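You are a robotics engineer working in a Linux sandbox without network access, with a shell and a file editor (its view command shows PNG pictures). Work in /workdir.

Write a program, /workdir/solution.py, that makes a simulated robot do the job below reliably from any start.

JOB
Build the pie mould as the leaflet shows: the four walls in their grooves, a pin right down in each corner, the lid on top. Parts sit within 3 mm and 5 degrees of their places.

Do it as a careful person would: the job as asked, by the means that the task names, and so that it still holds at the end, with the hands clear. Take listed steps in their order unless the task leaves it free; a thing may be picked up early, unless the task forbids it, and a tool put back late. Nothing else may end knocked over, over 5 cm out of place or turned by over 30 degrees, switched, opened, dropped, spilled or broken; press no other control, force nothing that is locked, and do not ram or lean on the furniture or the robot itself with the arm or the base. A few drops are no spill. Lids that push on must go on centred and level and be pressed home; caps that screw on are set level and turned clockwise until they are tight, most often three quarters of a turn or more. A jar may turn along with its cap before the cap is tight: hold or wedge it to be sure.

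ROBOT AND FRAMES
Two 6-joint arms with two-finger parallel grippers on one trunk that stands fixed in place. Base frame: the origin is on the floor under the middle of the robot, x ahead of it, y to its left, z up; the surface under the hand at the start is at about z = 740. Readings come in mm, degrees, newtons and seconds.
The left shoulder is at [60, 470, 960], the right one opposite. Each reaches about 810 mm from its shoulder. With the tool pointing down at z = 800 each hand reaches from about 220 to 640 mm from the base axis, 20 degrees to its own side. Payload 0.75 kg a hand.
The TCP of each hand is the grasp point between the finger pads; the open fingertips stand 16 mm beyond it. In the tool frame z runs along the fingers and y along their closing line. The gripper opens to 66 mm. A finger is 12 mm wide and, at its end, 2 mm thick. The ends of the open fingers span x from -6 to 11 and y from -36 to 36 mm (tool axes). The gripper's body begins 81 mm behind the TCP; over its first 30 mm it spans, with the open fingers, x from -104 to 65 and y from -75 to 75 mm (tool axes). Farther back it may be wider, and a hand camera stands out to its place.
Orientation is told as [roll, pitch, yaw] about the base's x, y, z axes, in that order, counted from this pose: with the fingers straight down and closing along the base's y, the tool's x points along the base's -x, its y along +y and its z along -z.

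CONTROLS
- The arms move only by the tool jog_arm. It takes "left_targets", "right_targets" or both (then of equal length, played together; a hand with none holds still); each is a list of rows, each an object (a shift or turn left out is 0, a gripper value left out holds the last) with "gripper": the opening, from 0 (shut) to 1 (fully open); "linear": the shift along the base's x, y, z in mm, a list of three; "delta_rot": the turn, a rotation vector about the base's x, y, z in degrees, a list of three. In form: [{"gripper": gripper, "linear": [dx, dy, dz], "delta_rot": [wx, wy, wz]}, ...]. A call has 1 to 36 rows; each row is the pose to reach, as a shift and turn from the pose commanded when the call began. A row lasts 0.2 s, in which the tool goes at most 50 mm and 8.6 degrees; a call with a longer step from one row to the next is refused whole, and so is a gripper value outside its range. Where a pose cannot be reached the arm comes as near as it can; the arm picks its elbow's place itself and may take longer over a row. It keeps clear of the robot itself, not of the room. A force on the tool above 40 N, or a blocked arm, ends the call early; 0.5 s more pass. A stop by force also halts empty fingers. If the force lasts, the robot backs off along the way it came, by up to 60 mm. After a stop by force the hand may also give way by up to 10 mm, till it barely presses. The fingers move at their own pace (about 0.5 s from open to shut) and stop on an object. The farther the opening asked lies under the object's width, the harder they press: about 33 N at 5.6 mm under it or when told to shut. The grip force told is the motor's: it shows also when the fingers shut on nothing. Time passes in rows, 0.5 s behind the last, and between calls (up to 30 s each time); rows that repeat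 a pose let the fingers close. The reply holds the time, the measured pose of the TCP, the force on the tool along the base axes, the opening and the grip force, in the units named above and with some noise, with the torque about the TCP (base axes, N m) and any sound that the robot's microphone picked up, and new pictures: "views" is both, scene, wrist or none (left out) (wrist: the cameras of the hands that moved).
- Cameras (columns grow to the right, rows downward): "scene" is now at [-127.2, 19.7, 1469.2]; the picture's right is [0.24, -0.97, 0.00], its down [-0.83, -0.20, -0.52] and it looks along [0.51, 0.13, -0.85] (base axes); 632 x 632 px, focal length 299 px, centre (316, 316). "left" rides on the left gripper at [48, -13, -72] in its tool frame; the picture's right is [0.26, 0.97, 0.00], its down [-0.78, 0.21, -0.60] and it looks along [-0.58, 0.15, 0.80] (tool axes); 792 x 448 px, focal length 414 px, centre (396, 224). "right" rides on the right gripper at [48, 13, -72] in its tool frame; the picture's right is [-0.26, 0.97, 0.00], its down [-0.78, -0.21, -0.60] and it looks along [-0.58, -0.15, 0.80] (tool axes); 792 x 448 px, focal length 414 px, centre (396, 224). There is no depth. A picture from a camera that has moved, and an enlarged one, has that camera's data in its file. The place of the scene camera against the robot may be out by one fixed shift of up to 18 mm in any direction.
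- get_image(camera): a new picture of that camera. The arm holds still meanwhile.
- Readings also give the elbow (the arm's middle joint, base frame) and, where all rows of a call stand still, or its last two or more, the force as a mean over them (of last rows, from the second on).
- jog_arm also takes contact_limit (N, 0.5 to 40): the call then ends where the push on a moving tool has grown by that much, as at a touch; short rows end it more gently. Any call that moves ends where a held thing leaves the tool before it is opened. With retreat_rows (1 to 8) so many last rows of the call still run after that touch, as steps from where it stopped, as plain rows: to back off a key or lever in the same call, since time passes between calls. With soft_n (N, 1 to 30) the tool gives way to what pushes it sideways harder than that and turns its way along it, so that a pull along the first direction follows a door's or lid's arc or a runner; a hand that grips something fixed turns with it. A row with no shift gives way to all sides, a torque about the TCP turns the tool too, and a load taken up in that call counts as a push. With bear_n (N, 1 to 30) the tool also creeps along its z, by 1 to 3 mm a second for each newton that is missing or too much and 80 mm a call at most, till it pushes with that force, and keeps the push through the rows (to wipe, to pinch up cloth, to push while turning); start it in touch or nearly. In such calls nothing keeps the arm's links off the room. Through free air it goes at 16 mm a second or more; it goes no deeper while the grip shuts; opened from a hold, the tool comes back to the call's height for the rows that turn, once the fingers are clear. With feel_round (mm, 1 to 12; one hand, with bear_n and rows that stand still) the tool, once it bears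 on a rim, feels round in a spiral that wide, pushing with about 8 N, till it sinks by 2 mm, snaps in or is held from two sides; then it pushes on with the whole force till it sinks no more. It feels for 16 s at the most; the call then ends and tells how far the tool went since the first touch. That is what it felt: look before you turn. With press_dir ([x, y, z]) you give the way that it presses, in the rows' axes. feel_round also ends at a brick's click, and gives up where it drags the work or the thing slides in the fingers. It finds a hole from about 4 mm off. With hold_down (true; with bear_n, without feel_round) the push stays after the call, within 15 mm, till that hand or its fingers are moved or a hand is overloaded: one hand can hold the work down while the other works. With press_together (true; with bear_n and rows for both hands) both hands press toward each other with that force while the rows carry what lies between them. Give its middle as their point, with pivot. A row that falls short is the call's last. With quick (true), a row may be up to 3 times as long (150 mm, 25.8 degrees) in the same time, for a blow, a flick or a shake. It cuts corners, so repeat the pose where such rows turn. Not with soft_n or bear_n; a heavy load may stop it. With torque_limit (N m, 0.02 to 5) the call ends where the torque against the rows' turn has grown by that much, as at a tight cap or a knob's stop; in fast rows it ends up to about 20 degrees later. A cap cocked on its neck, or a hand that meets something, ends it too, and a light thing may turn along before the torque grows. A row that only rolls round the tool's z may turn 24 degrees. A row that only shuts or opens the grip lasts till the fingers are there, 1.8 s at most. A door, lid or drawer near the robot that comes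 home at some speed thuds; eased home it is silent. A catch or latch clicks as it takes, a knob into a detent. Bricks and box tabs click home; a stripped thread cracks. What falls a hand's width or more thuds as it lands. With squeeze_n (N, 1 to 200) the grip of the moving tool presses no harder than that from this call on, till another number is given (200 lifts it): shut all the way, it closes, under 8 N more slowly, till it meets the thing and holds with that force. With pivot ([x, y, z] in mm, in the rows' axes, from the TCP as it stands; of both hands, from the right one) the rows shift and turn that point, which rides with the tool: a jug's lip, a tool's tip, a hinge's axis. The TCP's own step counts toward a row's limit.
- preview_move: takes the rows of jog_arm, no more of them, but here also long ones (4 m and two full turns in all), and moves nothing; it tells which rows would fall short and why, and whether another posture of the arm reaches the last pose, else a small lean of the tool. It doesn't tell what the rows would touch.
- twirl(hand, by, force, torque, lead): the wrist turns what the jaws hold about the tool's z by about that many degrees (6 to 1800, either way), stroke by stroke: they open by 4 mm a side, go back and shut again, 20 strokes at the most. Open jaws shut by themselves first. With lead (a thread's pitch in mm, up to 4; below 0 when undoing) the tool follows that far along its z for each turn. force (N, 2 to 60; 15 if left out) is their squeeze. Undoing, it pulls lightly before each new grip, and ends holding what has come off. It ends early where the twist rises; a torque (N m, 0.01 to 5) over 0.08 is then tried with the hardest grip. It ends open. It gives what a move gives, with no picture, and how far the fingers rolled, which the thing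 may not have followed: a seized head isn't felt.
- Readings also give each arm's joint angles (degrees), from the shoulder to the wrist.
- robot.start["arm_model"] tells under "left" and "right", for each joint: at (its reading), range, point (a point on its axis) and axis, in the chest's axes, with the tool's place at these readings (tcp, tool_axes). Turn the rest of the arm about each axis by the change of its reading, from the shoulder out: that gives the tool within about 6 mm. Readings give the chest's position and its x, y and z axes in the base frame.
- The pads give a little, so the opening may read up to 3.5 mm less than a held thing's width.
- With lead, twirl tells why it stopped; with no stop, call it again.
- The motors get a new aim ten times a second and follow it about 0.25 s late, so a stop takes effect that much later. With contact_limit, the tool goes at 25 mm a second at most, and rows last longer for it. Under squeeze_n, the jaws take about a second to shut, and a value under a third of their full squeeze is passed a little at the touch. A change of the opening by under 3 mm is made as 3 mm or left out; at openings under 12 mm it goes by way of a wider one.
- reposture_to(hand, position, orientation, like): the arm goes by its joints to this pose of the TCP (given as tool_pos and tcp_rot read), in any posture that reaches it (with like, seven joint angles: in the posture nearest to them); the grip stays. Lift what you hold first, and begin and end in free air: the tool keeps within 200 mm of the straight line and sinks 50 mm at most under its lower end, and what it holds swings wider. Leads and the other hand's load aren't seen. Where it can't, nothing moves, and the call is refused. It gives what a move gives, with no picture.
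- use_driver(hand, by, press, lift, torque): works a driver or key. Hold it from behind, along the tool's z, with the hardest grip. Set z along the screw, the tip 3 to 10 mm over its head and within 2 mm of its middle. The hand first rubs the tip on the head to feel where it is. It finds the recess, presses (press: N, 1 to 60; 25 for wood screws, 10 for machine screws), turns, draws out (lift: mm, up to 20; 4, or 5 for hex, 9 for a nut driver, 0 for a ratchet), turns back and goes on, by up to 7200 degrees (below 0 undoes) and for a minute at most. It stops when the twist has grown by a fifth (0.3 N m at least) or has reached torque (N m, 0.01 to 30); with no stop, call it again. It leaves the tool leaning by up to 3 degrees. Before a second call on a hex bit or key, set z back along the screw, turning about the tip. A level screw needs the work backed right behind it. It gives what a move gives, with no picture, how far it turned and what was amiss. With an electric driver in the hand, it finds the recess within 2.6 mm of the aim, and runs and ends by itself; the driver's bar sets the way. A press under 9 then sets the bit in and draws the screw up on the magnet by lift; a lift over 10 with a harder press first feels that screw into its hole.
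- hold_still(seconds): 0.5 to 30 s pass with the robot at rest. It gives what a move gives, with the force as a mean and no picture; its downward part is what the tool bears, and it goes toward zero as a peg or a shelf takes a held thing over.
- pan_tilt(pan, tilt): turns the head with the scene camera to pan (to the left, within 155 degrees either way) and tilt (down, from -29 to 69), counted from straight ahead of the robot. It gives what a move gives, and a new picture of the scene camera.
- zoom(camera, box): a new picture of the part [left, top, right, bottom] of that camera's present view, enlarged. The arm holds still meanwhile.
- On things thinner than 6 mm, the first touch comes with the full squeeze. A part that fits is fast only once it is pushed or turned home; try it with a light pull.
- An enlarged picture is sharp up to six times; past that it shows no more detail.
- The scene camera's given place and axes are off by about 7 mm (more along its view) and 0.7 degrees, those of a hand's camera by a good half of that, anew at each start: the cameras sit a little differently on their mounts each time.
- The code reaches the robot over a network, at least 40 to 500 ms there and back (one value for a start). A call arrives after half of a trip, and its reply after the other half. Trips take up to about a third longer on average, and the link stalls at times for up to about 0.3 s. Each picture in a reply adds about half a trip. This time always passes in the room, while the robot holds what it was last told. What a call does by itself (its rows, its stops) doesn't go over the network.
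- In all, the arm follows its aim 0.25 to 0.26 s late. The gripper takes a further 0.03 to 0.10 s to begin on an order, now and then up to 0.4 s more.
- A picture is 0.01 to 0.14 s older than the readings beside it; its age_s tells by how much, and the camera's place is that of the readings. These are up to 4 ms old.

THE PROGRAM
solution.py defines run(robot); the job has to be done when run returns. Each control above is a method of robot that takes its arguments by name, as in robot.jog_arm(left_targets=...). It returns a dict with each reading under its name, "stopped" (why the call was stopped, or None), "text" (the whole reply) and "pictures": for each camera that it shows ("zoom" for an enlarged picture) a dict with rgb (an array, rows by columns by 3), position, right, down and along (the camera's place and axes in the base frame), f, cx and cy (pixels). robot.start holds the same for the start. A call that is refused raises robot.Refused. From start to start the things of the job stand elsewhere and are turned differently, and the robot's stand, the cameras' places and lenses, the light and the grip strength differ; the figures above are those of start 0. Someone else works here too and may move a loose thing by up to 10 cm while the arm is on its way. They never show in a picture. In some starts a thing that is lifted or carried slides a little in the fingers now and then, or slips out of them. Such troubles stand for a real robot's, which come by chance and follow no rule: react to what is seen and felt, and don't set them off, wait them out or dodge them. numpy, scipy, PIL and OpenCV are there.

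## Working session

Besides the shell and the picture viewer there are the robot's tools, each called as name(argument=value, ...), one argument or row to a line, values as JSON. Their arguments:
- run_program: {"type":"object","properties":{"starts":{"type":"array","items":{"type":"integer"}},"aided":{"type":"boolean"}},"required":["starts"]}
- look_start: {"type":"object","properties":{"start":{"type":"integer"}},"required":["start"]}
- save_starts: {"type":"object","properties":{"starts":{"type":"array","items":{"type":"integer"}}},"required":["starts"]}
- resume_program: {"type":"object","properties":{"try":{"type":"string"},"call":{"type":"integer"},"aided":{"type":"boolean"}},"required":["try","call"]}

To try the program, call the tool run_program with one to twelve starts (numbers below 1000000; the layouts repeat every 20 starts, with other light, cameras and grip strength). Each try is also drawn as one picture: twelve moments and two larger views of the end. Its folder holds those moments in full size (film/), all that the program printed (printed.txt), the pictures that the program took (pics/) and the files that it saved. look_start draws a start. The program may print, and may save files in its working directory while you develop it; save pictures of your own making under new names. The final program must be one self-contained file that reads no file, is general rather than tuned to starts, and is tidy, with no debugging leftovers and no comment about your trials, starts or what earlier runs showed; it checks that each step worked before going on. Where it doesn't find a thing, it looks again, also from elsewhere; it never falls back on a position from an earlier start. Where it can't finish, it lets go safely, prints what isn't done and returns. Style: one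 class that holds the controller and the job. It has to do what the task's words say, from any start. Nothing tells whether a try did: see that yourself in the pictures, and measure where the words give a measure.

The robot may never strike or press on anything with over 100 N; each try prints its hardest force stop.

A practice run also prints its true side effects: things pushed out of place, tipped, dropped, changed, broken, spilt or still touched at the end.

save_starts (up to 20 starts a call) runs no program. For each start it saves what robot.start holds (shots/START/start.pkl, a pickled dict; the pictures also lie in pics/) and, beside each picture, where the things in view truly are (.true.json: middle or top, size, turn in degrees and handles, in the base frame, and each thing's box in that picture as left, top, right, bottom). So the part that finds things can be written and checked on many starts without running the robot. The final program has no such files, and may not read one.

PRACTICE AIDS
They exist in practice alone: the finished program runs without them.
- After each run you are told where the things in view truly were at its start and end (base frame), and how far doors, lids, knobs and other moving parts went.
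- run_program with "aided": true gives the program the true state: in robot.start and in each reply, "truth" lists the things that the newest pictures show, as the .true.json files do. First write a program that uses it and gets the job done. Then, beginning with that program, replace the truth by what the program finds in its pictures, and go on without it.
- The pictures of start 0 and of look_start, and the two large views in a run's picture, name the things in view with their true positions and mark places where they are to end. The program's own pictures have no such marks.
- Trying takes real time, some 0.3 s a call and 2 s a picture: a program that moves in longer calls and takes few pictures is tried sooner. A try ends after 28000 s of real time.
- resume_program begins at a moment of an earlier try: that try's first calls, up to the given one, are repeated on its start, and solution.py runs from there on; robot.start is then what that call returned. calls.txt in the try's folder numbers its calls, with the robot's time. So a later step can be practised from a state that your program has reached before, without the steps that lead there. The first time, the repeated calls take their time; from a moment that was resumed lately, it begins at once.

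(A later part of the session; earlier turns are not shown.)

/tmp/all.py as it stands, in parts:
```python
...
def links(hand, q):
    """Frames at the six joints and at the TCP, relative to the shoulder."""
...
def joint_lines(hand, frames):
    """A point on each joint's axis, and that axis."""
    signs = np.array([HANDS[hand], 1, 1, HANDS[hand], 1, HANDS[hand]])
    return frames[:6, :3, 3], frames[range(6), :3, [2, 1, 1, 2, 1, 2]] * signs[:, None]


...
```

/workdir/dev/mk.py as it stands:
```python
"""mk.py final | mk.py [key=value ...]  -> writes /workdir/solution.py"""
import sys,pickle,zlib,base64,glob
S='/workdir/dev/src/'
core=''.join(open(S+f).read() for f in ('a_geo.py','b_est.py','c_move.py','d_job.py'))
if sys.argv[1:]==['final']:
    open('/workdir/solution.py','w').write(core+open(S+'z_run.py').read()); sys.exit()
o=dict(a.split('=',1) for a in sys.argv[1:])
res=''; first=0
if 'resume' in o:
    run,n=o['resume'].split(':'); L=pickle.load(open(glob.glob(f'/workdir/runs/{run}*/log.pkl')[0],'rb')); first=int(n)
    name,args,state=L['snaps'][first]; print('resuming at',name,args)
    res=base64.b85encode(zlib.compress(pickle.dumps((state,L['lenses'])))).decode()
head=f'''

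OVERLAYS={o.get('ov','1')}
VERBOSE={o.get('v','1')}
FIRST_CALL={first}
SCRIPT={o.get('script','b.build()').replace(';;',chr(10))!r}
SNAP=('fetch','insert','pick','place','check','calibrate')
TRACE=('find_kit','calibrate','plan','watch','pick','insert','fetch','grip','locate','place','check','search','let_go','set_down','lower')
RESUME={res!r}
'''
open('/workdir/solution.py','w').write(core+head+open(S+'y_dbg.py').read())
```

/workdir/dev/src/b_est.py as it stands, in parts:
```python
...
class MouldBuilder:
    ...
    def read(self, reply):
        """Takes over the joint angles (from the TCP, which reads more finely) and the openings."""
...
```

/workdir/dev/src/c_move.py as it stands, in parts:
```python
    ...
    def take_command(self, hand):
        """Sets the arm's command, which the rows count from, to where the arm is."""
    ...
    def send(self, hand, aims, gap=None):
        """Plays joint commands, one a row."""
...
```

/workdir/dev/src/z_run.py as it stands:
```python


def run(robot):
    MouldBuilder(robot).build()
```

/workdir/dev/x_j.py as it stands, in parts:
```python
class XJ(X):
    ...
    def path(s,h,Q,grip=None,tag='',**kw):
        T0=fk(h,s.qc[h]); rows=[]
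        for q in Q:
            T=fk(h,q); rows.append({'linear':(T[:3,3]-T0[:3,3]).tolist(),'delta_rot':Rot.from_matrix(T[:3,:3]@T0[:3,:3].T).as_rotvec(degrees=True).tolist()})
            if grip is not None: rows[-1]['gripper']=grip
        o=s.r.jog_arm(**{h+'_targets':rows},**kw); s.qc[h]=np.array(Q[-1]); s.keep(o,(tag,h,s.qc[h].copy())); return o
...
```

```bash
cd /workdir; cat > dev/lib.py <<'EOF'
import pickle,glob,os,sys,time
_src=''.join(open('/workdir/dev/src/'+f).read() for f in ('a_geo.py','b_est.py','c_move.py','d_job.py'))
open('/tmp/all.py','w').write(_src)
exec(compile(_src,'/tmp/all.py','exec'))
np.set_printoptions(suppress=True,linewidth=220,precision=2)
def rundir(r): return sorted(glob.glob(f'/workdir/runs/{r}*'))[0]
def load(r): return pickle.load(open(rundir(r)+'/log.pkl','rb'))
EOF
cat > dev/t_time.py <<'EOF'
from lib import *
r=sys.argv[1]; L=load(r); log={e['n']:e for e in L['log']}
clock={}; c=0
for n,e in log.items(): c=e['reply'].get('clock',c); clock[n]=c
pts={}
for i,f in enumerate(L['fits']):
    n=f['views'][-1][1]; g=glob.glob(rundir(r)+f'/ov_{i:03d}_*')
    if n not in pts: pts[n]=os.path.getmtime(g[0])
ns=sorted(pts); A=[];b=[]
for a,c in zip(ns,ns[1:]):
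    es=[log[k] for k in range(a+1,c+1)]
    A.append([clock[c]-clock[a],sum(e['name']=='zoom' and e['kw']['camera']=='scene' for e in es),sum(e['name']=='zoom' and e['kw']['camera']!='scene' for e in es),sum(e['name']=='get_image' for e in es),sum(e['name']=='jog_arm' for e in es)]); b.append(pts[c]-pts[a])
A=np.array(A); x=np.linalg.lstsq(A,b,rcond=None)[0]; print('per sim s, scene zoom, hand zoom, image, jog',x,A.sum(0),A.sum(0)*x, np.std(A@x-b))
EOF
cd dev; python3 t_time.py 008; cat > t_mv.py <<'EOF'
from lib import *
L=load(sys.argv[1])
for j in range(6):
    print('joint',j)
    for m in [m for m in L['moves'] if m['hand']=='left'][8:34]:
        p=np.r_[m['q0'][None],m['path']]
        print(f"  n{m['n']} rows {len(p)-1} total {p[-1,j]-p[0,j]:7.2f} last {p[-1,j]-p[-2,j]:6.3f} lead {m['lead'][:,j]} miss {m['q'][j]-p[-1,j]:5.2f}")
    if j==2: break
EOF
python3 t_mv.py 008
```

```text
per sim s, scene zoom, hand zoom, image, jog [0.9  3.81 2.31 1.83 4.96] [827.2  44.   43.   43.  249. ] [ 741.9   167.53   99.21   78.89 1236.28] 6.749485253073477
joint 0
  n41 rows 7 total    0.18 last  0.004 lead [-0.29  0.35] miss  0.05
  n42 rows 8 total   -0.05 last -0.001 lead [-0.3   0.34] miss  0.08
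  n43 rows 2 total   -0.08 last -0.013 lead [-0.3   0.34] miss  0.04
  n44 rows 3 total   -0.04 last -0.004 lead [-0.32  0.33] miss -0.14
  n46 rows 8 total   -0.00 last -0.000 lead [-0.29  0.35] miss  0.03
  n47 rows 26 total   15.53 last  0.000 lead [-0.29  0.35] miss -0.05
  n50 rows 5 total   -0.18 last -0.010 lead [-0.29  0.35] miss  0.10
  n51 rows 2 total   -0.10 last -0.030 lead [-0.34  0.32] miss -0.03
  n52 rows 2 total    0.04 last  0.005 lead [-0.32  0.33] miss -0.02
  n53 rows 2 total    0.02 last  0.004 lead [-0.32  0.33] miss -0.01
  n54 rows 2 total    0.01 last  0.003 lead [-0.32  0.34] miss -0.01
  n57 rows 2 total    0.08 last  0.032 lead [-0.32  0.34] miss  0.09
  n58 rows 2 total   -0.09 last -0.016 lead [-0.34  0.29] miss -0.11
  n59 rows 4 total    0.11 last  0.007 lead [-0.28  0.31] miss -0.07
  n60 rows 2 total    0.07 last  0.010 lead [-0.27  0.34] miss  0.01
  n61 rows 2 total   -0.01 last -0.002 lead [-0.27  0.34] miss -0.05
  n64 rows 9 total    0.03 last  0.001 lead [-0.27  0.34] miss -0.04
  n65 rows 4 total    0.04 last  0.003 lead [-0.27  0.34] miss  0.12
  n68 rows 9 total   -0.00 last -0.000 lead [-0.27  0.34] miss -0.06
  n74 rows 20 total    0.24 last  0.000 lead [-0.27  0.34] miss -0.13
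  n79 rows 7 total    0.19 last  0.007 lead [-0.26  0.34] miss -0.01
  n80 rows 8 total    0.01 last  0.000 lead [-0.26  0.34] miss -0.04
  n82 rows 8 total   -0.01 last -0.000 lead [-0.26  0.35] miss -0.07
  n84 rows 28 total   10.19 last  0.000 lead [-0.26  0.35] miss  0.07
  n87 rows 6 total   -0.28 last -0.010 lead [-0.26  0.34] miss  0.06
  n88 rows 3 total   -0.06 last -0.000 lead [-0.29  0.33] miss  0.04
joint 1
  n41 rows 7 total    2.90 last  0.071 lead [-0.64  0.67] miss  0.17
  n42 rows 8 total    3.50 last  0.057 lead [-0.68  0.57] miss  0.10
  n43 rows 2 total   -0.11 last -0.018 lead [-0.71  0.51] miss -0.05
  n44 rows 3 total    0.05 last  0.006 lead [-0.68  0.53] miss  0.04
  n46 rows 8 total   -4.38 last -0.103 lead [-0.68  0.51] miss  0.03
  n47 rows 26 total   45.40 last  0.084 lead [-0.68  0.51] miss  0.24
  n50 rows 5 total    0.36 last  0.022 lead [-0.74  0.38] miss -0.09
  n51 rows 2 total    0.09 last  0.027 lead [-0.72  0.43] miss -0.16
  n52 rows 2 total    0.16 last  0.021 lead [-0.68  0.52] miss  0.17
  n53 rows 2 total   -0.17 last -0.038 lead [-0.72  0.42] miss  0.20
  n54 rows 2 total   -0.20 last -0.080 lead [-0.83  0.37] miss  0.06
  n57 rows 2 total   -0.07 last -0.028 lead [-0.87  0.36] miss  0.08
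  n58 rows 2 total   -0.08 last -0.014 lead [-0.91  0.34] miss  0.03
  n59 rows 4 total   -0.03 last -0.001 lead [-0.93  0.33] miss  0.06
  n60 rows 2 total   -0.06 last -0.009 lead [-0.93  0.33] miss  0.05
  n61 rows 2 total   -0.05 last -0.019 lead [-0.96  0.32] miss  0.00
  n64 rows 9 total    0.85 last  0.027 lead [-0.96  0.32] miss -0.23
  n65 rows 4 total    0.64 last  0.051 lead [-0.96  0.32] miss -0.33
  n68 rows 9 total   -1.92 last -0.039 lead [-0.96  0.32] miss  0.12
  n74 rows 20 total  -50.53 last -0.080 lead [-1.03  0.29] miss -0.53
  n79 rows 7 total    3.38 last  0.123 lead [-0.75  0.41] miss -0.01
  n80 rows 8 total    3.76 last  0.100 lead [-0.75  0.42] miss -0.06
  n82 rows 8 total   -4.45 last -0.104 lead [-0.74  0.45] miss  0.00
  n84 rows 28 total   44.98 last  0.050 lead [-0.74  0.45] miss -0.17
  n87 rows 6 total    0.94 last  0.035 lead [-0.69  0.54] miss -0.46
  n88 rows 3 total    0.46 last  0.003 lead [-0.58  0.79] miss  0.05
joint 2
  n41 rows 7 total    1.38 last  0.029 lead [-0.51  0.42] miss  0.08
  n42 rows 8 total    1.04 last  0.013 lead [-0.53  0.38] miss  0.12
  n43 rows 2 total   -0.12 last -0.020 lead [-0.56  0.31] miss -0.37
  n44 rows 3 total    0.37 last  0.042 lead [-0.36  0.4 ] miss  0.11
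  n46 rows 8 total   -1.39 last -0.042 lead [-0.39  0.34] miss  0.22
  n47 rows 26 total  -80.98 last  0.319 lead [-0.39  0.34] miss -0.19
  n50 rows 5 total    1.24 last  0.064 lead [-0.34  0.45] miss -0.22
  n51 rows 2 total    0.22 last  0.068 lead [-0.29  0.57] miss  0.33
  n52 rows 2 total   -0.32 last -0.043 lead [-0.37  0.39] miss -0.22
  n53 rows 2 total    0.22 last  0.051 lead [-0.25  0.44] miss -0.01
  n54 rows 2 total    0.01 last  0.002 lead [-0.25  0.45] miss  0.30
  n57 rows 2 total   -0.12 last -0.048 lead [-0.26  0.42] miss -0.10
  n58 rows 2 total    0.10 last  0.018 lead [-0.2   0.44] miss  0.72
  n59 rows 4 total   -0.72 last -0.044 lead [-0.33  0.17] miss  0.05
  n60 rows 2 total   -0.05 last -0.007 lead [-0.35  0.16] miss -0.39
  n61 rows 2 total    0.39 last  0.141 lead [-0.2   0.23] miss -0.21
  n64 rows 9 total    1.29 last  0.034 lead [-0.15  0.34] miss  0.51
  n65 rows 4 total   -0.13 last -0.012 lead [-0.15  0.34] miss -0.03
  n68 rows 9 total   -3.04 last -0.102 lead [-0.15  0.34] miss  0.38
  n74 rows 20 total   82.40 last  0.130 lead [-0.35  0.25] miss -0.20
  n79 rows 7 total    1.57 last  0.047 lead [-0.3   0.36] miss -0.00
  n80 rows 8 total    1.28 last  0.027 lead [-0.3   0.36] miss -0.00
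  n82 rows 8 total   -1.59 last -0.047 lead [-0.3   0.36] miss  0.07
  n84 rows 28 total  -77.76 last  0.307 lead [-0.3   0.36] miss -0.01
  n87 rows 6 total    0.97 last  0.030 lead [-0.3   0.37] miss  0.81
  n88 rows 3 total   -0.81 last -0.006 lead [-0.43  0.09] miss  0.06
```

```bash
cd /workdir/dev; cat > t_mv2.py <<'EOF'
from lib import *
L=load(sys.argv[1]); log={e['n']:e for e in L['log']}
print(log[58]['reply']['text'][:1200])
def torque(hand,q,rep):
    fr=links(hand,q); pts,ax=joint_lines(hand,fr); F=np.array(rep[hand+'_ft_force']); M=np.array(rep[hand+'_wrist_torque'])
    return (np.cross(fr[6,:3,3]-pts,F)*ax).sum(1)/1000+ax@M
for m in L['moves']:
    if m['hand']=='left' and 47<=m['n']<=66:
        e=log[m['n']]; p=m['path']
        print(m['n'],'want',p[-1]-m['q0'],'got',m['q']-m['q0'],'aim-q',m['aim']-m['q'],'tau',torque('left',m['q'],e['reply']))
EOF
python3 t_mv2.py 008
```

```text
clock: 163.9
left_tool_pos: [497.7, 49.6, 840.2]
left_tcp_rot: [1.9, 15.6, 90.7]
left_ft_force: [-6.6, 6.4, -3.4]
left_wrist_torque: [-0.1, -0.03, -0.02]
left_finger_gap: 2.3
left_grasp_force: 27.4
left_joint angles: [39.6, 55.0, 0.0, 44.7, 13.8, 71.9, 126.6]
left_elbow: [276.0, 291.9, 1083.0]
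right_tool_pos: [432.0, -132.1, 945.8]
right_tcp_rot: [0.8, -21.4, 88.5]
right_ft_force: [0.4, 0.2, 1.1]
right_wrist_torque: [-0.04, 0.05, -0.03]
right_finger_gap: 66.0
right_grasp_force: 0.0
right_joint angles: [35.4, 22.4, 0.0, 83.8, 19.7, 62.7, -60.7]
right_elbow: [197.9, -372.0, 1214.9]
left joints allow a turn about the tool's z of: [300.0, -40.0]
chest position: [0.1, -0.1, 959.9]
chest axes: [[1.0, 0.0, 0.0], [0.0, 1.0, 0.0], [0.0, 0.0, 1.0]]
head pan, tilt: [0.1, 49.9]
47 want [ 15.53  45.4  -80.98  -8.3   30.33  27.68] got [ 15.48  45.64 -81.17  -8.38  30.31  27.82] aim-q [ 0.08 -1.65 -0.37  0.02 -0.06 -0.08] tau [-0.85 -0.76 -2.77  0.03 -2.63  0.06]
50 want [-0.18  0.36  1.24  0.76 -1.53 -0.85] got [-0.08  0.27  1.02  0.41 -1.18 -0.58] aim-q [-0.07 -1.41 -0.26  0.33 -0.42 -0.27] tau [ 0.21  1.43  1.89 -0.12  1.31  0.03]
51 want [-0.1   0.09  0.22  0.35 -0.35 -0.27] got [-0.13 -0.07  0.55  0.43 -0.29 -0.46] aim-q [ 0.02 -1.31 -0.72  0.04 -0.27  0.09] tau [ 0.81  2.59  3.9  -0.1   2.8  -0.01]
52 want [ 0.04  0.16 -0.32 -0.08 -0.06  0.2 ] got [ 0.02  0.33 -0.54 -0.32 -0.17  0.07] aim-q [ 0.02 -1.57 -0.31  0.33 -0.13  0.1 ] tau [-0.03  0.46 -0.39 -0.07 -0.62  0.01]
53 want [ 0.02 -0.17  0.22  0.24  0.11  0.13] got [0.01 0.03 0.22 0.43 0.27 0.01] aim-q [ 0.01 -1.67 -0.43 -0.   -0.37  0.14] tau [-0.11  1.    0.48 -0.02  0.01  0.06]
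54 want [ 0.01 -0.2   0.01 -0.19 -0.16  0.12] got [-0.   -0.14  0.31 -0.57 -0.4   0.24] aim-q [ 0.02 -1.61 -0.74  0.49 -0.03 -0.05] tau [-0.39  1.3   0.83 -0.27  0.16 -0.07]
57 want [ 0.08 -0.07 -0.12  0.18  0.01 -0.02] got [ 0.17  0.   -0.23  0.24 -0.12  0.04] aim-q [-0.08 -1.65 -0.35  0.2  -0.04 -0.03] tau [-0.78 -1.16 -3.02  0.14 -2.61  0.15]
58 want [-0.09 -0.08  0.1  -0.07  0.13 -0.05] got [-0.2  -0.04  0.82  0.16  0.21 -0.31] aim-q [ 0.08 -1.64 -1.13  0.01 -0.22  0.27] tau [-0.01  3.07  3.25 -0.3   1.81 -0.03]
59 want [ 0.11 -0.03 -0.72 -0.23 -0.08  0.26] got [ 0.04  0.03 -0.67 -0.28 -0.16  0.07] aim-q [ 0.08 -1.68 -0.67  0.2  -0.09  0.29] tau [-0.09  1.47  1.   -0.25  0.24  0.03]
60 want [ 0.07 -0.06 -0.05  0.05  0.08  0.19] got [ 0.07 -0.01 -0.44  0.19  0.21  0.2 ] aim-q [ 0.03 -1.68 -0.25  0.02 -0.29  0.17] tau [ 0.27 -0.34 -1.7   0.25 -1.6   0.04]
61 want [-0.01 -0.05  0.39 -0.14 -0.12 -0.01] got [-0.06 -0.05  0.17 -0.07 -0.05 -0.06] aim-q [ 0.08 -1.65 -0.31  0.05 -0.29  0.22] tau [-0.07  0.72 -0.02 -0.1  -0.44 -0.02]
64 want [ 0.03  0.85  1.29  0.11 -1.96 -0.38] got [-0.01  0.62  1.81  0.21 -2.18 -0.43] aim-q [ 0.08 -1.41 -0.95 -0.01 -0.03  0.24] tau [ 0.95  3.69  4.06 -0.23  2.26 -0.05]
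65 want [ 0.04  0.64 -0.13 -0.04 -0.55 -0.13] got [ 0.16  0.31 -0.16 -0.26 -0.32  0.02] aim-q [-0.08 -1.32 -0.4   0.31 -0.48  0.03] tau [ 0.57  1.16  1.59 -0.05  1.16 -0.08]
```

```bash
cd /workdir; cat dev/x_j.py | head -70; ls runs/006_start11 runs/005_start4; head -c 5000 runs/006_start11/printed.txt
```

```text
class XJ(X):
    def qm(s,h):
        T=np.eye(4); T[:3,3],T[:3,:3]=s.pose(h); return ik(h,T,s.o[h+'_joint angles'][5]<0)
    def init(s):
        s.qc={h:s.qm(h) for h in ('left','right')}
    def path(s,h,Q,grip=None,tag='',**kw):
        T0=fk(h,s.qc[h]); rows=[]
        for q in Q:
            T=fk(h,q); rows.append({'linear':(T[:3,3]-T0[:3,3]).tolist(),'delta_rot':Rot.from_matrix(T[:3,:3]@T0[:3,:3].T).as_rotvec(degrees=True).tolist()})
            if grip is not None: rows[-1]['gripper']=grip
        o=s.r.jog_arm(**{h+'_targets':rows},**kw); s.qc[h]=np.array(Q[-1]); s.keep(o,(tag,h,s.qc[h].copy())); return o
    def goq(s,h,q,hold=1,**kw):
        q0=s.qc[h]; Ts=[fk(h,q0+(q-q0)*t) for t in np.linspace(0,1,21)]
        n=max(max(np.linalg.norm(a[:3,3]-b[:3,3])/42,np.degrees(Rot.from_matrix(a[:3,:3]@b[:3,:3].T).magnitude())/7.5) for a,b in zip(Ts,Ts[1:]))*20
        n=int(np.ceil(max(n,1))); Q=[q0+(q-q0)*min(1,(i+1)/n) for i in range(n+hold)]
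        while len(Q)>36: s.path(h,Q[:30]); Q=Q[30:]
        return s.path(h,Q,**kw)
    def shot(s,h,tag=''):
        o=s.r.get_image(camera=h); s.log.append((('pic',h,tag,s.qc[h].copy()),dict(s.o,pictures=o['pictures'],reply={k:v for k,v in o.items() if k!='pictures'})))
runs/005_start4:
calls.txt
film
film.png
log.pkl
pics
printed.txt
solution.py

runs/006_start11:
calls.txt
film
film.png
log.pkl
pics
printed.txt
solution.py
[ 31.55  37.48  69.76  29.62  59.57 -70.73]
rep 2.4 [ 0.22  0.4   1.14 -0.04  0.12  0.18] [ -6.7   1.6 -10.8] [-9.7, 5.3, 1.5] [0.12, 0.1, 0.03]
hold 3.8 [ 0.22  0.41  1.08 -0.01 -0.01  0.1 ] [ -6.1   1.2 -10.4] [-9.7, 6.3, 0.3] [-0.04, 0.03, 0.11]
hold 5.1 [ 0.21  0.44  1.01 -0.02  0.04  0.11] [ -5.9   1.2 -10.3] [-9.4, 4.5, 0.3] [0.01, 0.0, 0.07]
hold 6.7 [ 0.21  0.48  0.93 -0.03  0.07  0.13] [ -5.7   1.1 -10.3] [-8.4, 4.9, 1.2] [-0.02, 0.03, 0.1]
hold 8.1 [ 0.17  0.51  0.87 -0.03  0.11  0.11] [ -5.4   1.3 -10.3] [-7.8, 5.0, 0.4] [-0.03, 0.02, 0.06]
hold 9.6 [ 0.17  0.53  0.84 -0.04  0.13  0.11] [ -5.3   1.3 -10.3] [-8.0, 4.1, 0.3] [-0.02, 0.01, 0.07]
hold 11.0 [ 0.18  0.51  0.89 -0.07  0.01  0.13] [ -5.1   1.3 -10.3] [-7.0, 3.7, 0.9] [-0.03, 0.02, 0.12]
zero 12.2 [ 0.17  0.52  0.86 -0.08  0.02  0.13] [ -5.    1.3 -10.3] [-7.1, 3.3, 0.9] [-0.02, 0.05, 0.05]
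zero 13.2 [ 0.16  0.53  0.84 -0.07  0.04  0.12] [ -4.9   1.4 -10.3] [-5.5, 3.9, 0.9] [-0.04, 0.05, 0.07]
zero 14.4 [ 0.17  0.57  0.82 -0.07  0.02  0.13] [ -4.9   1.2 -10.5] [-5.1, 2.9, 0.5] [-0.02, 0.03, 0.09]
zero 15.6 [ 0.17  0.59  0.8  -0.07  0.02  0.13] [ -4.8   1.2 -10.6] [-4.9, 2.9, 1.1] [-0.03, 0.05, 0.09]
zero 16.7 [ 0.17  0.59  0.8  -0.07  0.02  0.13] [ -4.8   1.2 -10.6] [-6.1, 2.9, 0.9] [-0.01, 0.04, 0.09]
zero 17.9 [ 0.16  0.61  0.76 -0.08  0.04  0.13] [ -4.7   1.2 -10.6] [-4.9, 2.4, 0.9] [-0.03, 0.06, 0.08]
down 19.0 [ 0.16  0.53  0.62 -0.14  0.23  0.25] [-4.6  1.2 -9.2] [-5.9, 2.9, 1.9] [0.04, 0.05, 0.07]
down 20.1 [ 0.12  0.6   0.45 -0.16  0.33  0.27] [-4.1  1.3 -9. ] [-5.7, 3.0, 2.1] [0.05, 0.1, 0.05]
down 21.2 [ 0.13  0.69  0.25 -0.29  0.5   0.3 ] [-3.9  1.3 -9. ] [-5.4, 3.8, 2.5] [0.11, 0.12, 0.01]
  hold 23.1 [ 0.12  0.72  0.23 -0.29  0.5   0.3 ] [-3.8  1.3 -9.1] [-5.5, 2.5, 1.6] [0.07, 0.11, 0.05]
down 24.2 [ 0.1   0.61  0.16 -0.31  0.45  0.36] [-3.1  1.2 -7.6] [-1.8, 0.3, 2.3] [0.17, 0.08, -0.03]
down 25.4 [ 0.13  0.67  0.03 -0.35  0.43  0.35] [-2.8  0.8 -7.6] [-3.6, 2.1, 2.2] [0.09, 0.12, 0.01]
down 26.5 [ 0.1   0.61 -0.08 -0.26  0.35  0.35] [-1.9  0.4 -6.1] [-0.3, 0.0, 3.6] [0.12, 0.08, -0.01]
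  hold 28.4 [ 0.13  0.65  0.08 -0.31  0.2   0.32] [-2.2  0.6 -7.4] [-2.5, 0.4, 1.5] [0.04, 0.02, 0.03]
down 29.5 [ 0.13  0.61 -0.09 -0.36  0.43  0.35] [-2.2  0.5 -6.2] [-0.9, -0.1, 2.7] [0.1, 0.06, 0.0]
down 30.6 [ 0.11  0.7  -0.17 -0.28  0.3   0.28] [-1.5  0.2 -6.5] [0.0, 0.2, 3.1] [0.1, 0.12, 0.02]
down 31.8 [ 0.1   0.64 -0.16 -0.3   0.34  0.31] [-1.6  0.3 -6. ] [0.1, -0.9, 3.6] [0.07, 0.13, 0.0]
  hold 33.7 [ 0.07  0.68 -0.11 -0.23  0.38  0.2 ] [-1.8  0.6 -6.6] [0.6, -1.7, 3.0] [0.09, 0.12, 0.02]
down 34.8 [ 0.13  0.73 -0.2  -0.36  0.41  0.35] [-1.9  0.3 -6.8] [-0.5, 0.2, 3.2] [0.14, 0.13, -0.02]
down 36.0 [ 0.09  0.63  0.   -0.23  0.26  0.28] [-2.   0.6 -6.7] [0.7, -0.6, 2.9] [0.08, 0.13, 0.0]
down 37.1 [ 0.09  0.54  0.15 -0.23  0.17  0.18] [-2.2  0.8 -6.6] [0.9, -1.2, 4.3] [0.11, 0.1, 0.04]
  hold 39.0 [ 0.09  0.57  0.26 -0.28  0.12  0.23] [-2.5  1.2 -7.6] [-3.3, 1.1, 2.7] [0.04, -0.02, 0.05]
up 41.1 [ 0.07  2.25  0.75 -0.1   0.09 -0.25] [ -5.4   2.7 -26.8] [0.2, -0.7, -4.4] [-0.1, -0.07, -0.03]
  hold 43.1 [ 0.05  2.14  0.77 -0.03  0.09 -0.36] [ -5.3   2.7 -25.8] [1.3, -0.5, -5.6] [-0.09, -0.07, -0.03]
slowdown 51.2 [ 0.05  0.41  0.23 -0.24  0.22  0.16] [-2.3  1.3 -5.9] [0.8, -0.4, 3.6] [0.14, 0.11, 0.0]
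  hold 53.3 [ 0.08  0.43  0.29 -0.31  0.22  0.29] [-2.7  1.4 -6.5] [-0.2, -0.5, 2.9] [0.12, 0.1, 0.0]
up 55.5 [ 0.04  1.97  1.24 -0.05 -0.12 -0.3 ] [ -6.2   3.6 -26.7] [0.7, -0.3, -5.2] [-0.08, -0.06, -0.01]
  hold 57.4 [ 0.04  1.88  1.22  0.   -0.11 -0.38] [ -6.1   3.4 -25.7] [0.6, -1.2, -4.7] [-0.11, -0.07, 0.01]
slowdown 65.7 [ 0.02  0.41  0.32 -0.21  0.16  0.08] [-2.3  1.6 -6.3] [1.6, -1.2, 3.4] [0.08, 0.14, -0.01]
  hold 67.7 [ 0.03  0.46  0.29 -0.29  0.22  0.21] [-2.4  1.8 -6.8] [0.2, -0.4, 4.0] [0.09, 0.1, 0.02]
up 69.8 [ 0.05  2.12  1.11 -0.05 -0.14 -0.31] [ -5.8   3.3 -27.4] [0.7, -0.3, -4.5] [-0.07, -0.09, 0.0]
  hold 71.7 [-0.    1.98  1.19  0.02 -0.15 -0.45] [ -5.7   3.6 -26.4] [0.8, -0.4, -4.0] [-0.08, -0.11, -0.04]
slowdown 79.8 [ 0.01  0.54  0.   -0.28  0.28  0.28] [-1.4  1.3 -5.9] [0.7, -1.0, 3.0] [0.1, 0.1, -0.05]
  hold 81.7 [ 0.    0.55  0.06 -0.22  0.32  0.21] [-1.8  1.4 -6.3] [1.6, -0.4, 3.5] [0.1, 0.09, 0.02]
dither 85.7 [ 0.22  1.03  0.75 -0.46 -0.05  0.32] [ -5.3   2.1 -15.1] [0.2, -0.7, -0.8] [0.01, 0.11, 0.09]
  hold 87.6 [ 0.21  1.07  0.66 -0.46  0.05  0.24] [ -5.2   2.1 -15. ] [-0.1, 0.2, -0.4] [-0.01, 0.12, 0.06]
dither 91.6 [ 0.07  1.09  1.01 -0.16 -0.46 -0.03] [ -4.4   2.9 -16.6] [7.7, -5.4, -0.6] [0.07, 0.17, 0.04]
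  hold 93.5 [ 0.07  1.09  1.01 -0.16 -0.46 -0.03] [ -4.4   2.9 -16.6] [4.1, -1.9, -1.6] [0.02, 0.04, 0.03]
dither 97.4 [ 0.04  1.26  0.74 -0.17 -0.31 -0.09] [ -3.8   2.7 -16.8] [5.0, -3.4, -0.4] [0.08, 0.11, -0.02]
  hold 99.3 [ 0.03  1.25  0.76 -0.17 -0.32 -0.11] [ -3.8   2.8 -16.8] [3.6, -2.6, -0.5] [0.13, 0.11, -0.02]
dither 103.3 [ 0.26  1.47  0.45 -0.32  0.09  0.04] [ -5.5   1.2 -17.6] [3
```

```bash
cd /workdir; cat > /tmp/exp.py <<'EOF'
h='left'
b.take_command(h)
q0=np.array([39.6,35,60,13.8,72,100.])
b.send(h,list(np.linspace(b.aim[h],q0,12))+[q0]*2)
t0=time.time()
def go(tag,aims):
    b.send(h,[q0+a for a in aims]); print(tag,np.array2string(b.aim[h]-q0,precision=2),np.array2string(b.q[h]-q0,precision=2,floatmode='fixed'))
one=np.ones(6); sg=np.array([1,1,1,1,-1,-1.])
for rep in range(4):
    go('back',[-3*sg]); go('fast',[a*sg for a in np.linspace(-3,0,7)[1:]]+[0*sg]*2)
for rep in range(4):
    go('back',[-3*sg]); go('slow',[a*sg for a in np.r_[-2,-1.5,np.linspace(-1.2,0,13)]]+[0*sg]*2)
for k in range(3): go('hold',[0*sg]*2)
for k in range(1,11): go('up',[.1*k*sg])
for k in range(9,-15,-1): go('down',[.1*k*sg])
for k in range(3): go('hold',[-1.4*sg]*2)
mid=-1.4*sg+np.array([.25,.6,.3,.2,.2,.2])*sg
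for k in range(3): go('mid',[mid])
e=np.eye(6)[2]
for k in range(1,13): go('elb+',[mid+.1*k*e])
for k in range(11,-4,-1): go('elb-',[mid+.1*k*e])
print('wall',time.time()-t0)
EOF
python3 dev/mk.py "script=$(cat /tmp/exp.py)"
```

```text
(no output)
```

run_program(
  starts=[4,9],
)

```text
start 4: the program ran to its end; ended at 5 s after 2 calls; force stops 0; side effects: none; picture: runs/009_start4/film.png
truly, at the start (base frame, mm): long mould wall middle [295.0, 265.0, 788.0], turned -90.0 degrees; short mould wall middle [415.0, 325.0, 788.0], turned -90.0 degrees; long mould wall middle [355.0, 265.0, 788.0], turned -90.0 degrees; short mould wall middle [415.0, 203.0, 788.0], turned -90.0 degrees; corner pin middle [294.0, -140.0, 792.0], turned -90.0 degrees; corner pin middle [294.0, -185.0, 792.0], turned -90.0 degrees; corner pin middle [294.0, -231.0, 792.0], turned -90.0 degrees; corner pin middle [294.0, -275.0, 792.0], turned -90.0 degrees; wooden mould lid middle [390.0, -205.0, 773.0], turned -90.0 degrees; mould board middle [430.0, 30.0, 761.0], turned -90.0 degrees; mould base middle [460.0, 30.0, 759.0], turned -90.0 degrees
truly, at the end (base frame, mm): long mould wall middle [295.0, 265.0, 788.0], turned -90.0 degrees; short mould wall middle [415.0, 325.0, 788.0], turned -90.0 degrees; long mould wall middle [355.0, 265.0, 788.0], turned -90.0 degrees; short mould wall middle [415.0, 203.0, 788.0], turned -90.0 degrees; corner pin middle [294.0, -140.0, 792.0], turned -90.0 degrees; corner pin middle [294.0, -185.0, 792.0], turned -90.0 degrees; corner pin middle [294.0, -231.0, 792.0], turned -90.0 degrees; corner pin middle [294.0, -275.0, 792.0], turned -90.0 degrees; wooden mould lid middle [390.0, -205.0, 773.0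], turned -90.0 degrees; mould base middle [460.0, 30.0, 759.0], turned -90.0 degrees; mould board middle [430.0, 30.0, 761.0], turned -90.0 degrees; leaflet middle [745.0, 73.0, 873.0], turned -95.0 degrees
Traceback (most recent call last):
  File "solution.py", line 1330, in run
    exec(SCRIPT)
    ~~~~^^^^^^^^
  File "<string>", line 10, in <module>
  File "<string>", line 7, in go
NameError: name 'b' is not defined

cpu 0.513979329

start 9: the program ran to its end; ended at 4 s after 2 calls; force stops 0; side effects: none; picture: runs/009_start9/film.png
truly, at the start (base frame, mm): long mould wall middle [445.0, 265.0, 788.0], turned -90.0 degrees; short mould wall middle [565.0, 325.0, 788.0], turned -90.0 degrees; long mould wall middle [505.0, 265.0, 788.0], turned -90.0 degrees; short mould wall middle [565.0, 203.0, 788.0], turned -90.0 degrees; corner pin middle [444.0, -140.0, 792.0], turned -90.0 degrees; corner pin middle [444.0, -186.0, 792.0], turned -90.0 degrees; corner pin middle [444.0, -231.0, 792.0], turned -90.0 degrees; corner pin middle [444.0, -275.0, 792.0], turned -90.0 degrees; wooden mould lid middle [540.0, -205.0, 773.0], turned -90.0 degrees; mould board middle [580.0, 30.0, 761.0], turned -90.0 degrees; mould base middle [610.0, 30.0, 759.0], turned -90.0 degrees
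truly, at the end (base frame, mm): long mould wall middle [445.0, 265.0, 788.0], turned -90.0 degrees; short mould wall middle [565.0, 325.0, 788.0], turned -90.0 degrees; long mould wall middle [505.0, 265.0, 788.0], turned -90.0 degrees; short mould wall middle [565.0, 203.0, 788.0], turned -90.0 degrees; corner pin middle [444.0, -140.0, 792.0], turned -90.0 degrees; corner pin middle [444.0, -186.0, 792.0], turned -90.0 degrees; corner pin middle [444.0, -231.0, 792.0], turned -90.0 degrees; corner pin middle [444.0, -275.0, 792.0], turned -90.0 degrees; wooden mould lid middle [540.0, -205.0, 773.0], turned -90.0 degrees; mould board middle [580.0, 30.0, 761.0], turned -90.0 degrees; mould base middle [610.0, 30.0, 759.0], turned -90.0 degrees
Traceback (most recent call last):
  File "solution.py", line 1330, in run
    exec(SCRIPT)
    ~~~~^^^^^^^^
  File "<string>", line 10, in <module>
  File "<string>", line 7, in go
NameError: name 'b' is not defined

cpu 0.634892982
```

```bash
cd /workdir; ls -l --time-style=full-iso runs/009*/log.pkl; cat runs/009_start4/printed.txt
```

```text
-rw-r--r-- 1 agent agent 115064 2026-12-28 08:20:09.229399894 +0000 runs/009_start4/log.pkl
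-rw-r--r-- 1 agent agent 115062 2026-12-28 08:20:09.149653514 +0000 runs/009_start9/log.pkl
Traceback (most recent call last):
  File "solution.py", line 1330, in run
    exec(SCRIPT)
    ~~~~^^^^^^^^
  File "<string>", line 10, in <module>
  File "<string>", line 7, in go
NameError: name 'b' is not defined

cpu 0.513979329
```

```bash
cd /workdir; sed -i "s/exec(SCRIPT)/exec(SCRIPT, {**globals(), 'b': b})/" dev/src/y_dbg.py; python3 dev/mk.py "script=$(cat /tmp/exp.py)"
```

```text
(no output)
```

run_program(
  starts=[4,9],
)

```text
start 4: the program ran to its end; ended at 105 s after 88 calls; force stops 0; side effects: none; picture: runs/010_start4/film.png
truly, at the start (base frame, mm): long mould wall middle [295.0, 265.0, 788.0], turned -90.0 degrees; short mould wall middle [415.0, 325.0, 788.0], turned -90.0 degrees; long mould wall middle [355.0, 265.0, 788.0], turned -90.0 degrees; short mould wall middle [415.0, 203.0, 788.0], turned -90.0 degrees; corner pin middle [294.0, -140.0, 792.0], turned -90.0 degrees; corner pin middle [294.0, -185.0, 792.0], turned -90.0 degrees; corner pin middle [294.0, -231.0, 792.0], turned -90.0 degrees; corner pin middle [294.0, -275.0, 792.0], turned -90.0 degrees; wooden mould lid middle [390.0, -205.0, 773.0], turned -90.0 degrees; mould board middle [430.0, 30.0, 761.0], turned -90.0 degrees; mould base middle [460.0, 30.0, 759.0], turned -90.0 degrees
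truly, at the end (base frame, mm): long mould wall middle [295.0, 265.0, 788.0], turned -90.0 degrees; short mould wall middle [415.0, 325.0, 788.0], turned -90.0 degrees; long mould wall middle [355.0, 265.0, 788.0], turned -90.0 degrees; short mould wall middle [415.0, 203.0, 788.0], turned -90.0 degrees; corner pin middle [294.0, -140.0, 792.0], turned -90.0 degrees; corner pin middle [294.0, -185.0, 792.0], turned -90.0 degrees; corner pin middle [294.0, -231.0, 792.0], turned -90.0 degrees; corner pin middle [294.0, -275.0, 792.0], turned -90.0 degrees; wooden mould lid middle [390.0, -205.0, 773.0], turned -90.0 degrees; mould base middle [460.0, 30.0, 759.0], turned -90.0 degrees; mould board middle [430.0, 30.0, 761.0], turned -90.0 degrees; leaflet middle [745.0, 73.0, 873.0], turned -95.0 degrees
05  0.93 -0.94 -1.65  1.85  1.15]
mid [-1.15 -0.8  -1.1  -1.2   1.2   1.2 ] [-1.08  0.84 -0.64 -1.43  1.09  1.05]
mid [-1.15 -0.8  -1.1  -1.2   1.2   1.2 ] [-1.08  0.84 -0.62 -1.43  1.08  1.05]
mid [-1.15 -0.8  -1.1  -1.2   1.2   1.2 ] [-1.09  0.81 -0.56 -1.43  1.05  1.04]
elb+ [-1.15 -0.8  -1.   -1.2   1.2   1.2 ] [-1.09  0.81 -0.56 -1.43  1.05  1.04]
elb+ [-1.15 -0.8  -0.9  -1.2   1.2   1.2 ] [-1.10  0.80 -0.36 -1.43  0.84  1.08]
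elb+ [-1.15 -0.8  -0.8  -1.2   1.2   1.2 ] [-1.08  0.74 -0.25 -1.27  1.07  1.06]
elb+ [-1.15 -0.8  -0.7  -1.2   1.2   1.2 ] [-1.12  0.73 -0.23 -1.16  1.04  1.01]
elb+ [-1.15 -0.8  -0.6  -1.2   1.2   1.2 ] [-1.11  0.77 -0.21 -1.18  0.96  1.10]
elb+ [-1.15 -0.8  -0.5  -1.2   1.2   1.2 ] [-1.10  0.80 -0.23 -1.26  1.58  1.11]
elb+ [-1.15 -0.8  -0.4  -1.2   1.2   1.2 ] [-1.10  0.79 -0.26 -1.26  1.61  1.11]
elb+ [-1.15 -0.8  -0.3  -1.2   1.2   1.2 ] [-1.10  0.72 -0.09 -1.20  1.31  1.09]
elb+ [-1.15 -0.8  -0.2  -1.2   1.2   1.2 ] [-1.13  0.69  0.21 -1.19  1.03  1.10]
elb+ [-1.15 -0.8  -0.1  -1.2   1.2   1.2 ] [-1.12  0.70  0.32 -1.19  0.90  1.09]
elb+ [-1.15 -0.8   0.   -1.2   1.2   1.2 ] [-1.12  0.73  0.30 -1.19  1.41  1.06]
elb+ [-1.15 -0.8   0.1  -1.2   1.2   1.2 ] [-1.12  0.73  0.29 -1.19  1.42  1.06]
elb- [-1.15 -0.8   0.   -1.2   1.2   1.2 ] [-1.13  0.71  0.31 -1.18  1.41  1.05]
elb- [-1.15 -0.8  -0.1  -1.2   1.2   1.2 ] [-1.09  0.67  0.35 -1.29  1.43  1.11]
elb- [-1.15 -0.8  -0.2  -1.2   1.2   1.2 ] [-1.11  0.69  0.11 -1.26  1.84  1.13]
elb- [-1.15 -0.8  -0.3  -1.2   1.2   1.2 ] [-1.11  0.71  0.01 -1.27  1.92  1.15]
elb- [-1.15 -0.8  -0.4  -1.2   1.2   1.2 ] [-1.13  0.70  0.05 -1.22  0.99  1.05]
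elb- [-1.15 -0.8  -0.5  -1.2   1.2   1.2 ] [-1.10  0.70  0.08 -1.23  1.55  1.15]
elb- [-1.15 -0.8  -0.6  -1.2   1.2   1.2 ] [-1.10  0.63  0.18 -1.24  1.41  1.15]
elb- [-1.15 -0.8  -0.7  -1.2   1.2   1.2 ] [-1.13  0.70 -0.16 -1.24  1.72  1.07]
elb- [-1.15 -0.8  -0.8  -1.2   1.2   1.2 ] [-1.12  0.67 -0.24 -1.27  1.72  1.11]
elb- [-1.15 -0.8  -0.9  -1.2   1.2   1.2 ] [-1.10  0.62 -0.29 -1.30  1.72  1.16]
elb- [-1.15 -0.8  -1.   -1.2   1.2   1.2 ] [-1.13  0.64 -0.38 -1.25  0.89  1.07]
elb- [-1.15 -0.8  -1.1  -1.2   1.2   1.2 ] [-1.16  0.63 -0.38 -1.21  1.10  1.03]
elb- [-1.15 -0.8  -1.2  -1.2   1.2   1.2 ] [-1.16  0.62 -0.39 -1.21  1.12  1.04]
elb- [-1.15 -0.8  -1.3  -1.2   1.2   1.2 ] [-1.14  0.64 -0.63 -1.29  1.54  1.11]
elb- [-1.15 -0.8  -1.4  -1.2   1.2   1.2 ] [-1.13  0.57 -0.55 -1.31  1.44  1.12]
wall 239.12630367279053
cpu 1.01250645

start 9: the program ran to its end; ended at 92 s after 88 calls; force stops 0; side effects: none; picture: runs/010_start9/film.png
truly, at the start (base frame, mm): long mould wall middle [445.0, 265.0, 788.0], turned -90.0 degrees; short mould wall middle [565.0, 325.0, 788.0], turned -90.0 degrees; long mould wall middle [505.0, 265.0, 788.0], turned -90.0 degrees; short mould wall middle [565.0, 203.0, 788.0], turned -90.0 degrees; corner pin middle [444.0, -140.0, 792.0], turned -90.0 degrees; corner pin middle [444.0, -186.0, 792.0], turned -90.0 degrees; corner pin middle [444.0, -231.0, 792.0], turned -90.0 degrees; corner pin middle [444.0, -275.0, 792.0], turned -90.0 degrees; wooden mould lid middle [540.0, -205.0, 773.0], turned -90.0 degrees; mould board middle [580.0, 30.0, 761.0], turned -90.0 degrees; mould base middle [610.0, 30.0, 759.0], turned -90.0 degrees
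truly, at the end (base frame, mm): long mould wall middle [445.0, 265.0, 788.0], turned -90.0 degrees; short mould wall middle [565.0, 325.0, 788.0], turned -90.0 degrees; long mould wall middle [505.0, 265.0, 788.0], turned -90.0 degrees; short mould wall middle [565.0, 203.0, 788.0], turned -90.0 degrees; corner pin middle [444.0, -140.0, 792.0], turned -90.0 degrees; corner pin middle [444.0, -186.0, 792.0], turned -90.0 degrees; corner pin middle [444.0, -231.0, 792.0], turned -90.0 degrees; corner pin middle [444.0, -275.0, 792.0], turned -90.0 degrees; wooden mould lid middle [540.0, -205.0, 773.0], turned -90.0 degrees; mould board middle [580.0, 30.0, 761.0], turned -90.0 degrees; mould base middle [610.0, 30.0, 759.0], turned -90.0 degrees
6  0.62 -0.33 -1.61  1.21  1.18]
mid [-1.15 -0.8  -1.1  -1.2   1.2   1.2 ] [-0.92  0.59 -0.33 -1.58  0.93  1.23]
mid [-1.15 -0.8  -1.1  -1.2   1.2   1.2 ] [-0.98  0.64 -0.44 -1.37  1.47  1.13]
mid [-1.15 -0.8  -1.1  -1.2   1.2   1.2 ] [-0.99  0.65 -0.52 -1.37  1.54  1.14]
elb+ [-1.15 -0.8  -1.   -1.2   1.2   1.2 ] [-0.99  0.68 -0.60 -1.38  1.58  1.15]
elb+ [-1.15 -0.8  -0.9  -1.2   1.2   1.2 ] [-0.96  0.64 -0.57 -1.32  1.37  1.18]
elb+ [-1.15 -0.8  -0.8  -1.2   1.2   1.2 ] [-0.97  0.63 -0.54 -1.32  1.36  1.17]
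elb+ [-1.15 -0.8  -0.7  -1.2   1.2   1.2 ] [-0.95  0.63 -0.19 -1.40  1.10  1.22]
elb+ [-1.15 -0.8  -0.6  -1.2   1.2   1.2 ] [-0.99  0.60 -0.11 -1.17  1.21  1.23]
elb+ [-1.15 -0.8  -0.5  -1.2   1.2   1.2 ] [-0.99  0.59 -0.12 -1.15  1.25  1.13]
elb+ [-1.15 -0.8  -0.4  -1.2   1.2   1.2 ] [-0.99  0.54  0.08 -1.16  0.99  1.10]
elb+ [-1.15 -0.8  -0.3  -1.2   1.2   1.2 ] [-1.06  0.57  0.05 -1.06  1.41  1.01]
elb+ [-1.15 -0.8  -0.2  -1.2   1.2   1.2 ] [-1.07  0.55  0.07 -1.06  1.40  1.00]
elb+ [-1.15 -0.8  -0.1  -1.2   1.2   1.2 ] [-0.99  0.52  0.39 -1.18  1.10  1.13]
elb+ [-1.15 -0.8   0.   -1.2   1.2   1.2 ] [-0.99  0.52  0.39 -1.18  1.10  1.13]
elb+ [-1.15 -0.8   0.1  -1.2   1.2   1.2 ] [-0.98  0.50  0.49 -1.19  0.92  1.12]
elb- [-1.15 -0.8   0.   -1.2   1.2   1.2 ] [-1.03  0.60  0.29 -1.11  1.43  1.08]
elb- [-1.15 -0.8  -0.1  -1.2   1.2   1.2 ] [-1.01  0.55  0.29 -1.20  1.59  1.12]
elb- [-1.15 -0.8  -0.2  -1.2   1.2   1.2 ] [-1.01  0.54  0.30 -1.26  1.29  1.14]
elb- [-1.15 -0.8  -0.3  -1.2   1.2   1.2 ] [-1.00  0.55  0.26 -1.27  1.32  1.16]
elb- [-1.15 -0.8  -0.4  -1.2   1.2   1.2 ] [-0.99  0.50  0.35 -1.28  1.26  1.25]
elb- [-1.15 -0.8  -0.5  -1.2   1.2   1.2 ] [-1.02  0.58  0.18 -1.24  1.47  1.14]
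elb- [-1.15 -0.8  -0.6  -1.2   1.2   1.2 ] [-1.02  0.59  0.12 -1.25  1.52  1.15]
elb- [-1.15 -0.8  -0.7  -1.2   1.2   1.2 ] [-1.02  0.55 -0.10 -1.30  1.58  1.22]
elb- [-1.15 -0.8  -0.8  -1.2   1.2   1.2 ] [-1.07  0.51 -0.43 -1.26  1.65  1.15]
elb- [-1.15 -0.8  -0.9  -1.2   1.2   1.2 ] [-1.07  0.53 -0.42 -1.34  1.32  1.26]
elb- [-1.15 -0.8  -1.   -1.2   1.2   1.2 ] [-1.06  0.55 -0.47 -1.36  1.24  1.29]
elb- [-1.15 -0.8  -1.1  -1.2   1.2   1.2 ] [-1.07  0.53 -0.45 -1.36  1.25  1.28]
elb- [-1.15 -0.8  -1.2  -1.2   1.2   1.2 ] [-1.07  0.53 -0.47 -1.36  1.27  1.29]
elb- [-1.15 -0.8  -1.3  -1.2   1.2   1.2 ] [-1.04  0.62 -0.91 -1.35  1.72  1.29]
elb- [-1.15 -0.8  -1.4  -1.2   1.2   1.2 ] [-1.03  0.55 -0.85 -1.37  1.63  1.30]
wall 212.37688207626343
cpu 0.972038559
```

```bash
cd /workdir; ls -l --time-style=full-iso runs/010*/log.pkl
```

```text
-rw-r--r-- 1 agent agent 293987 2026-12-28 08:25:34.841667252 +0000 runs/010_start4/log.pkl
-rw-r--r-- 1 agent agent 293780 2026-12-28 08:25:08.001666120 +0000 runs/010_start9/log.pkl
```

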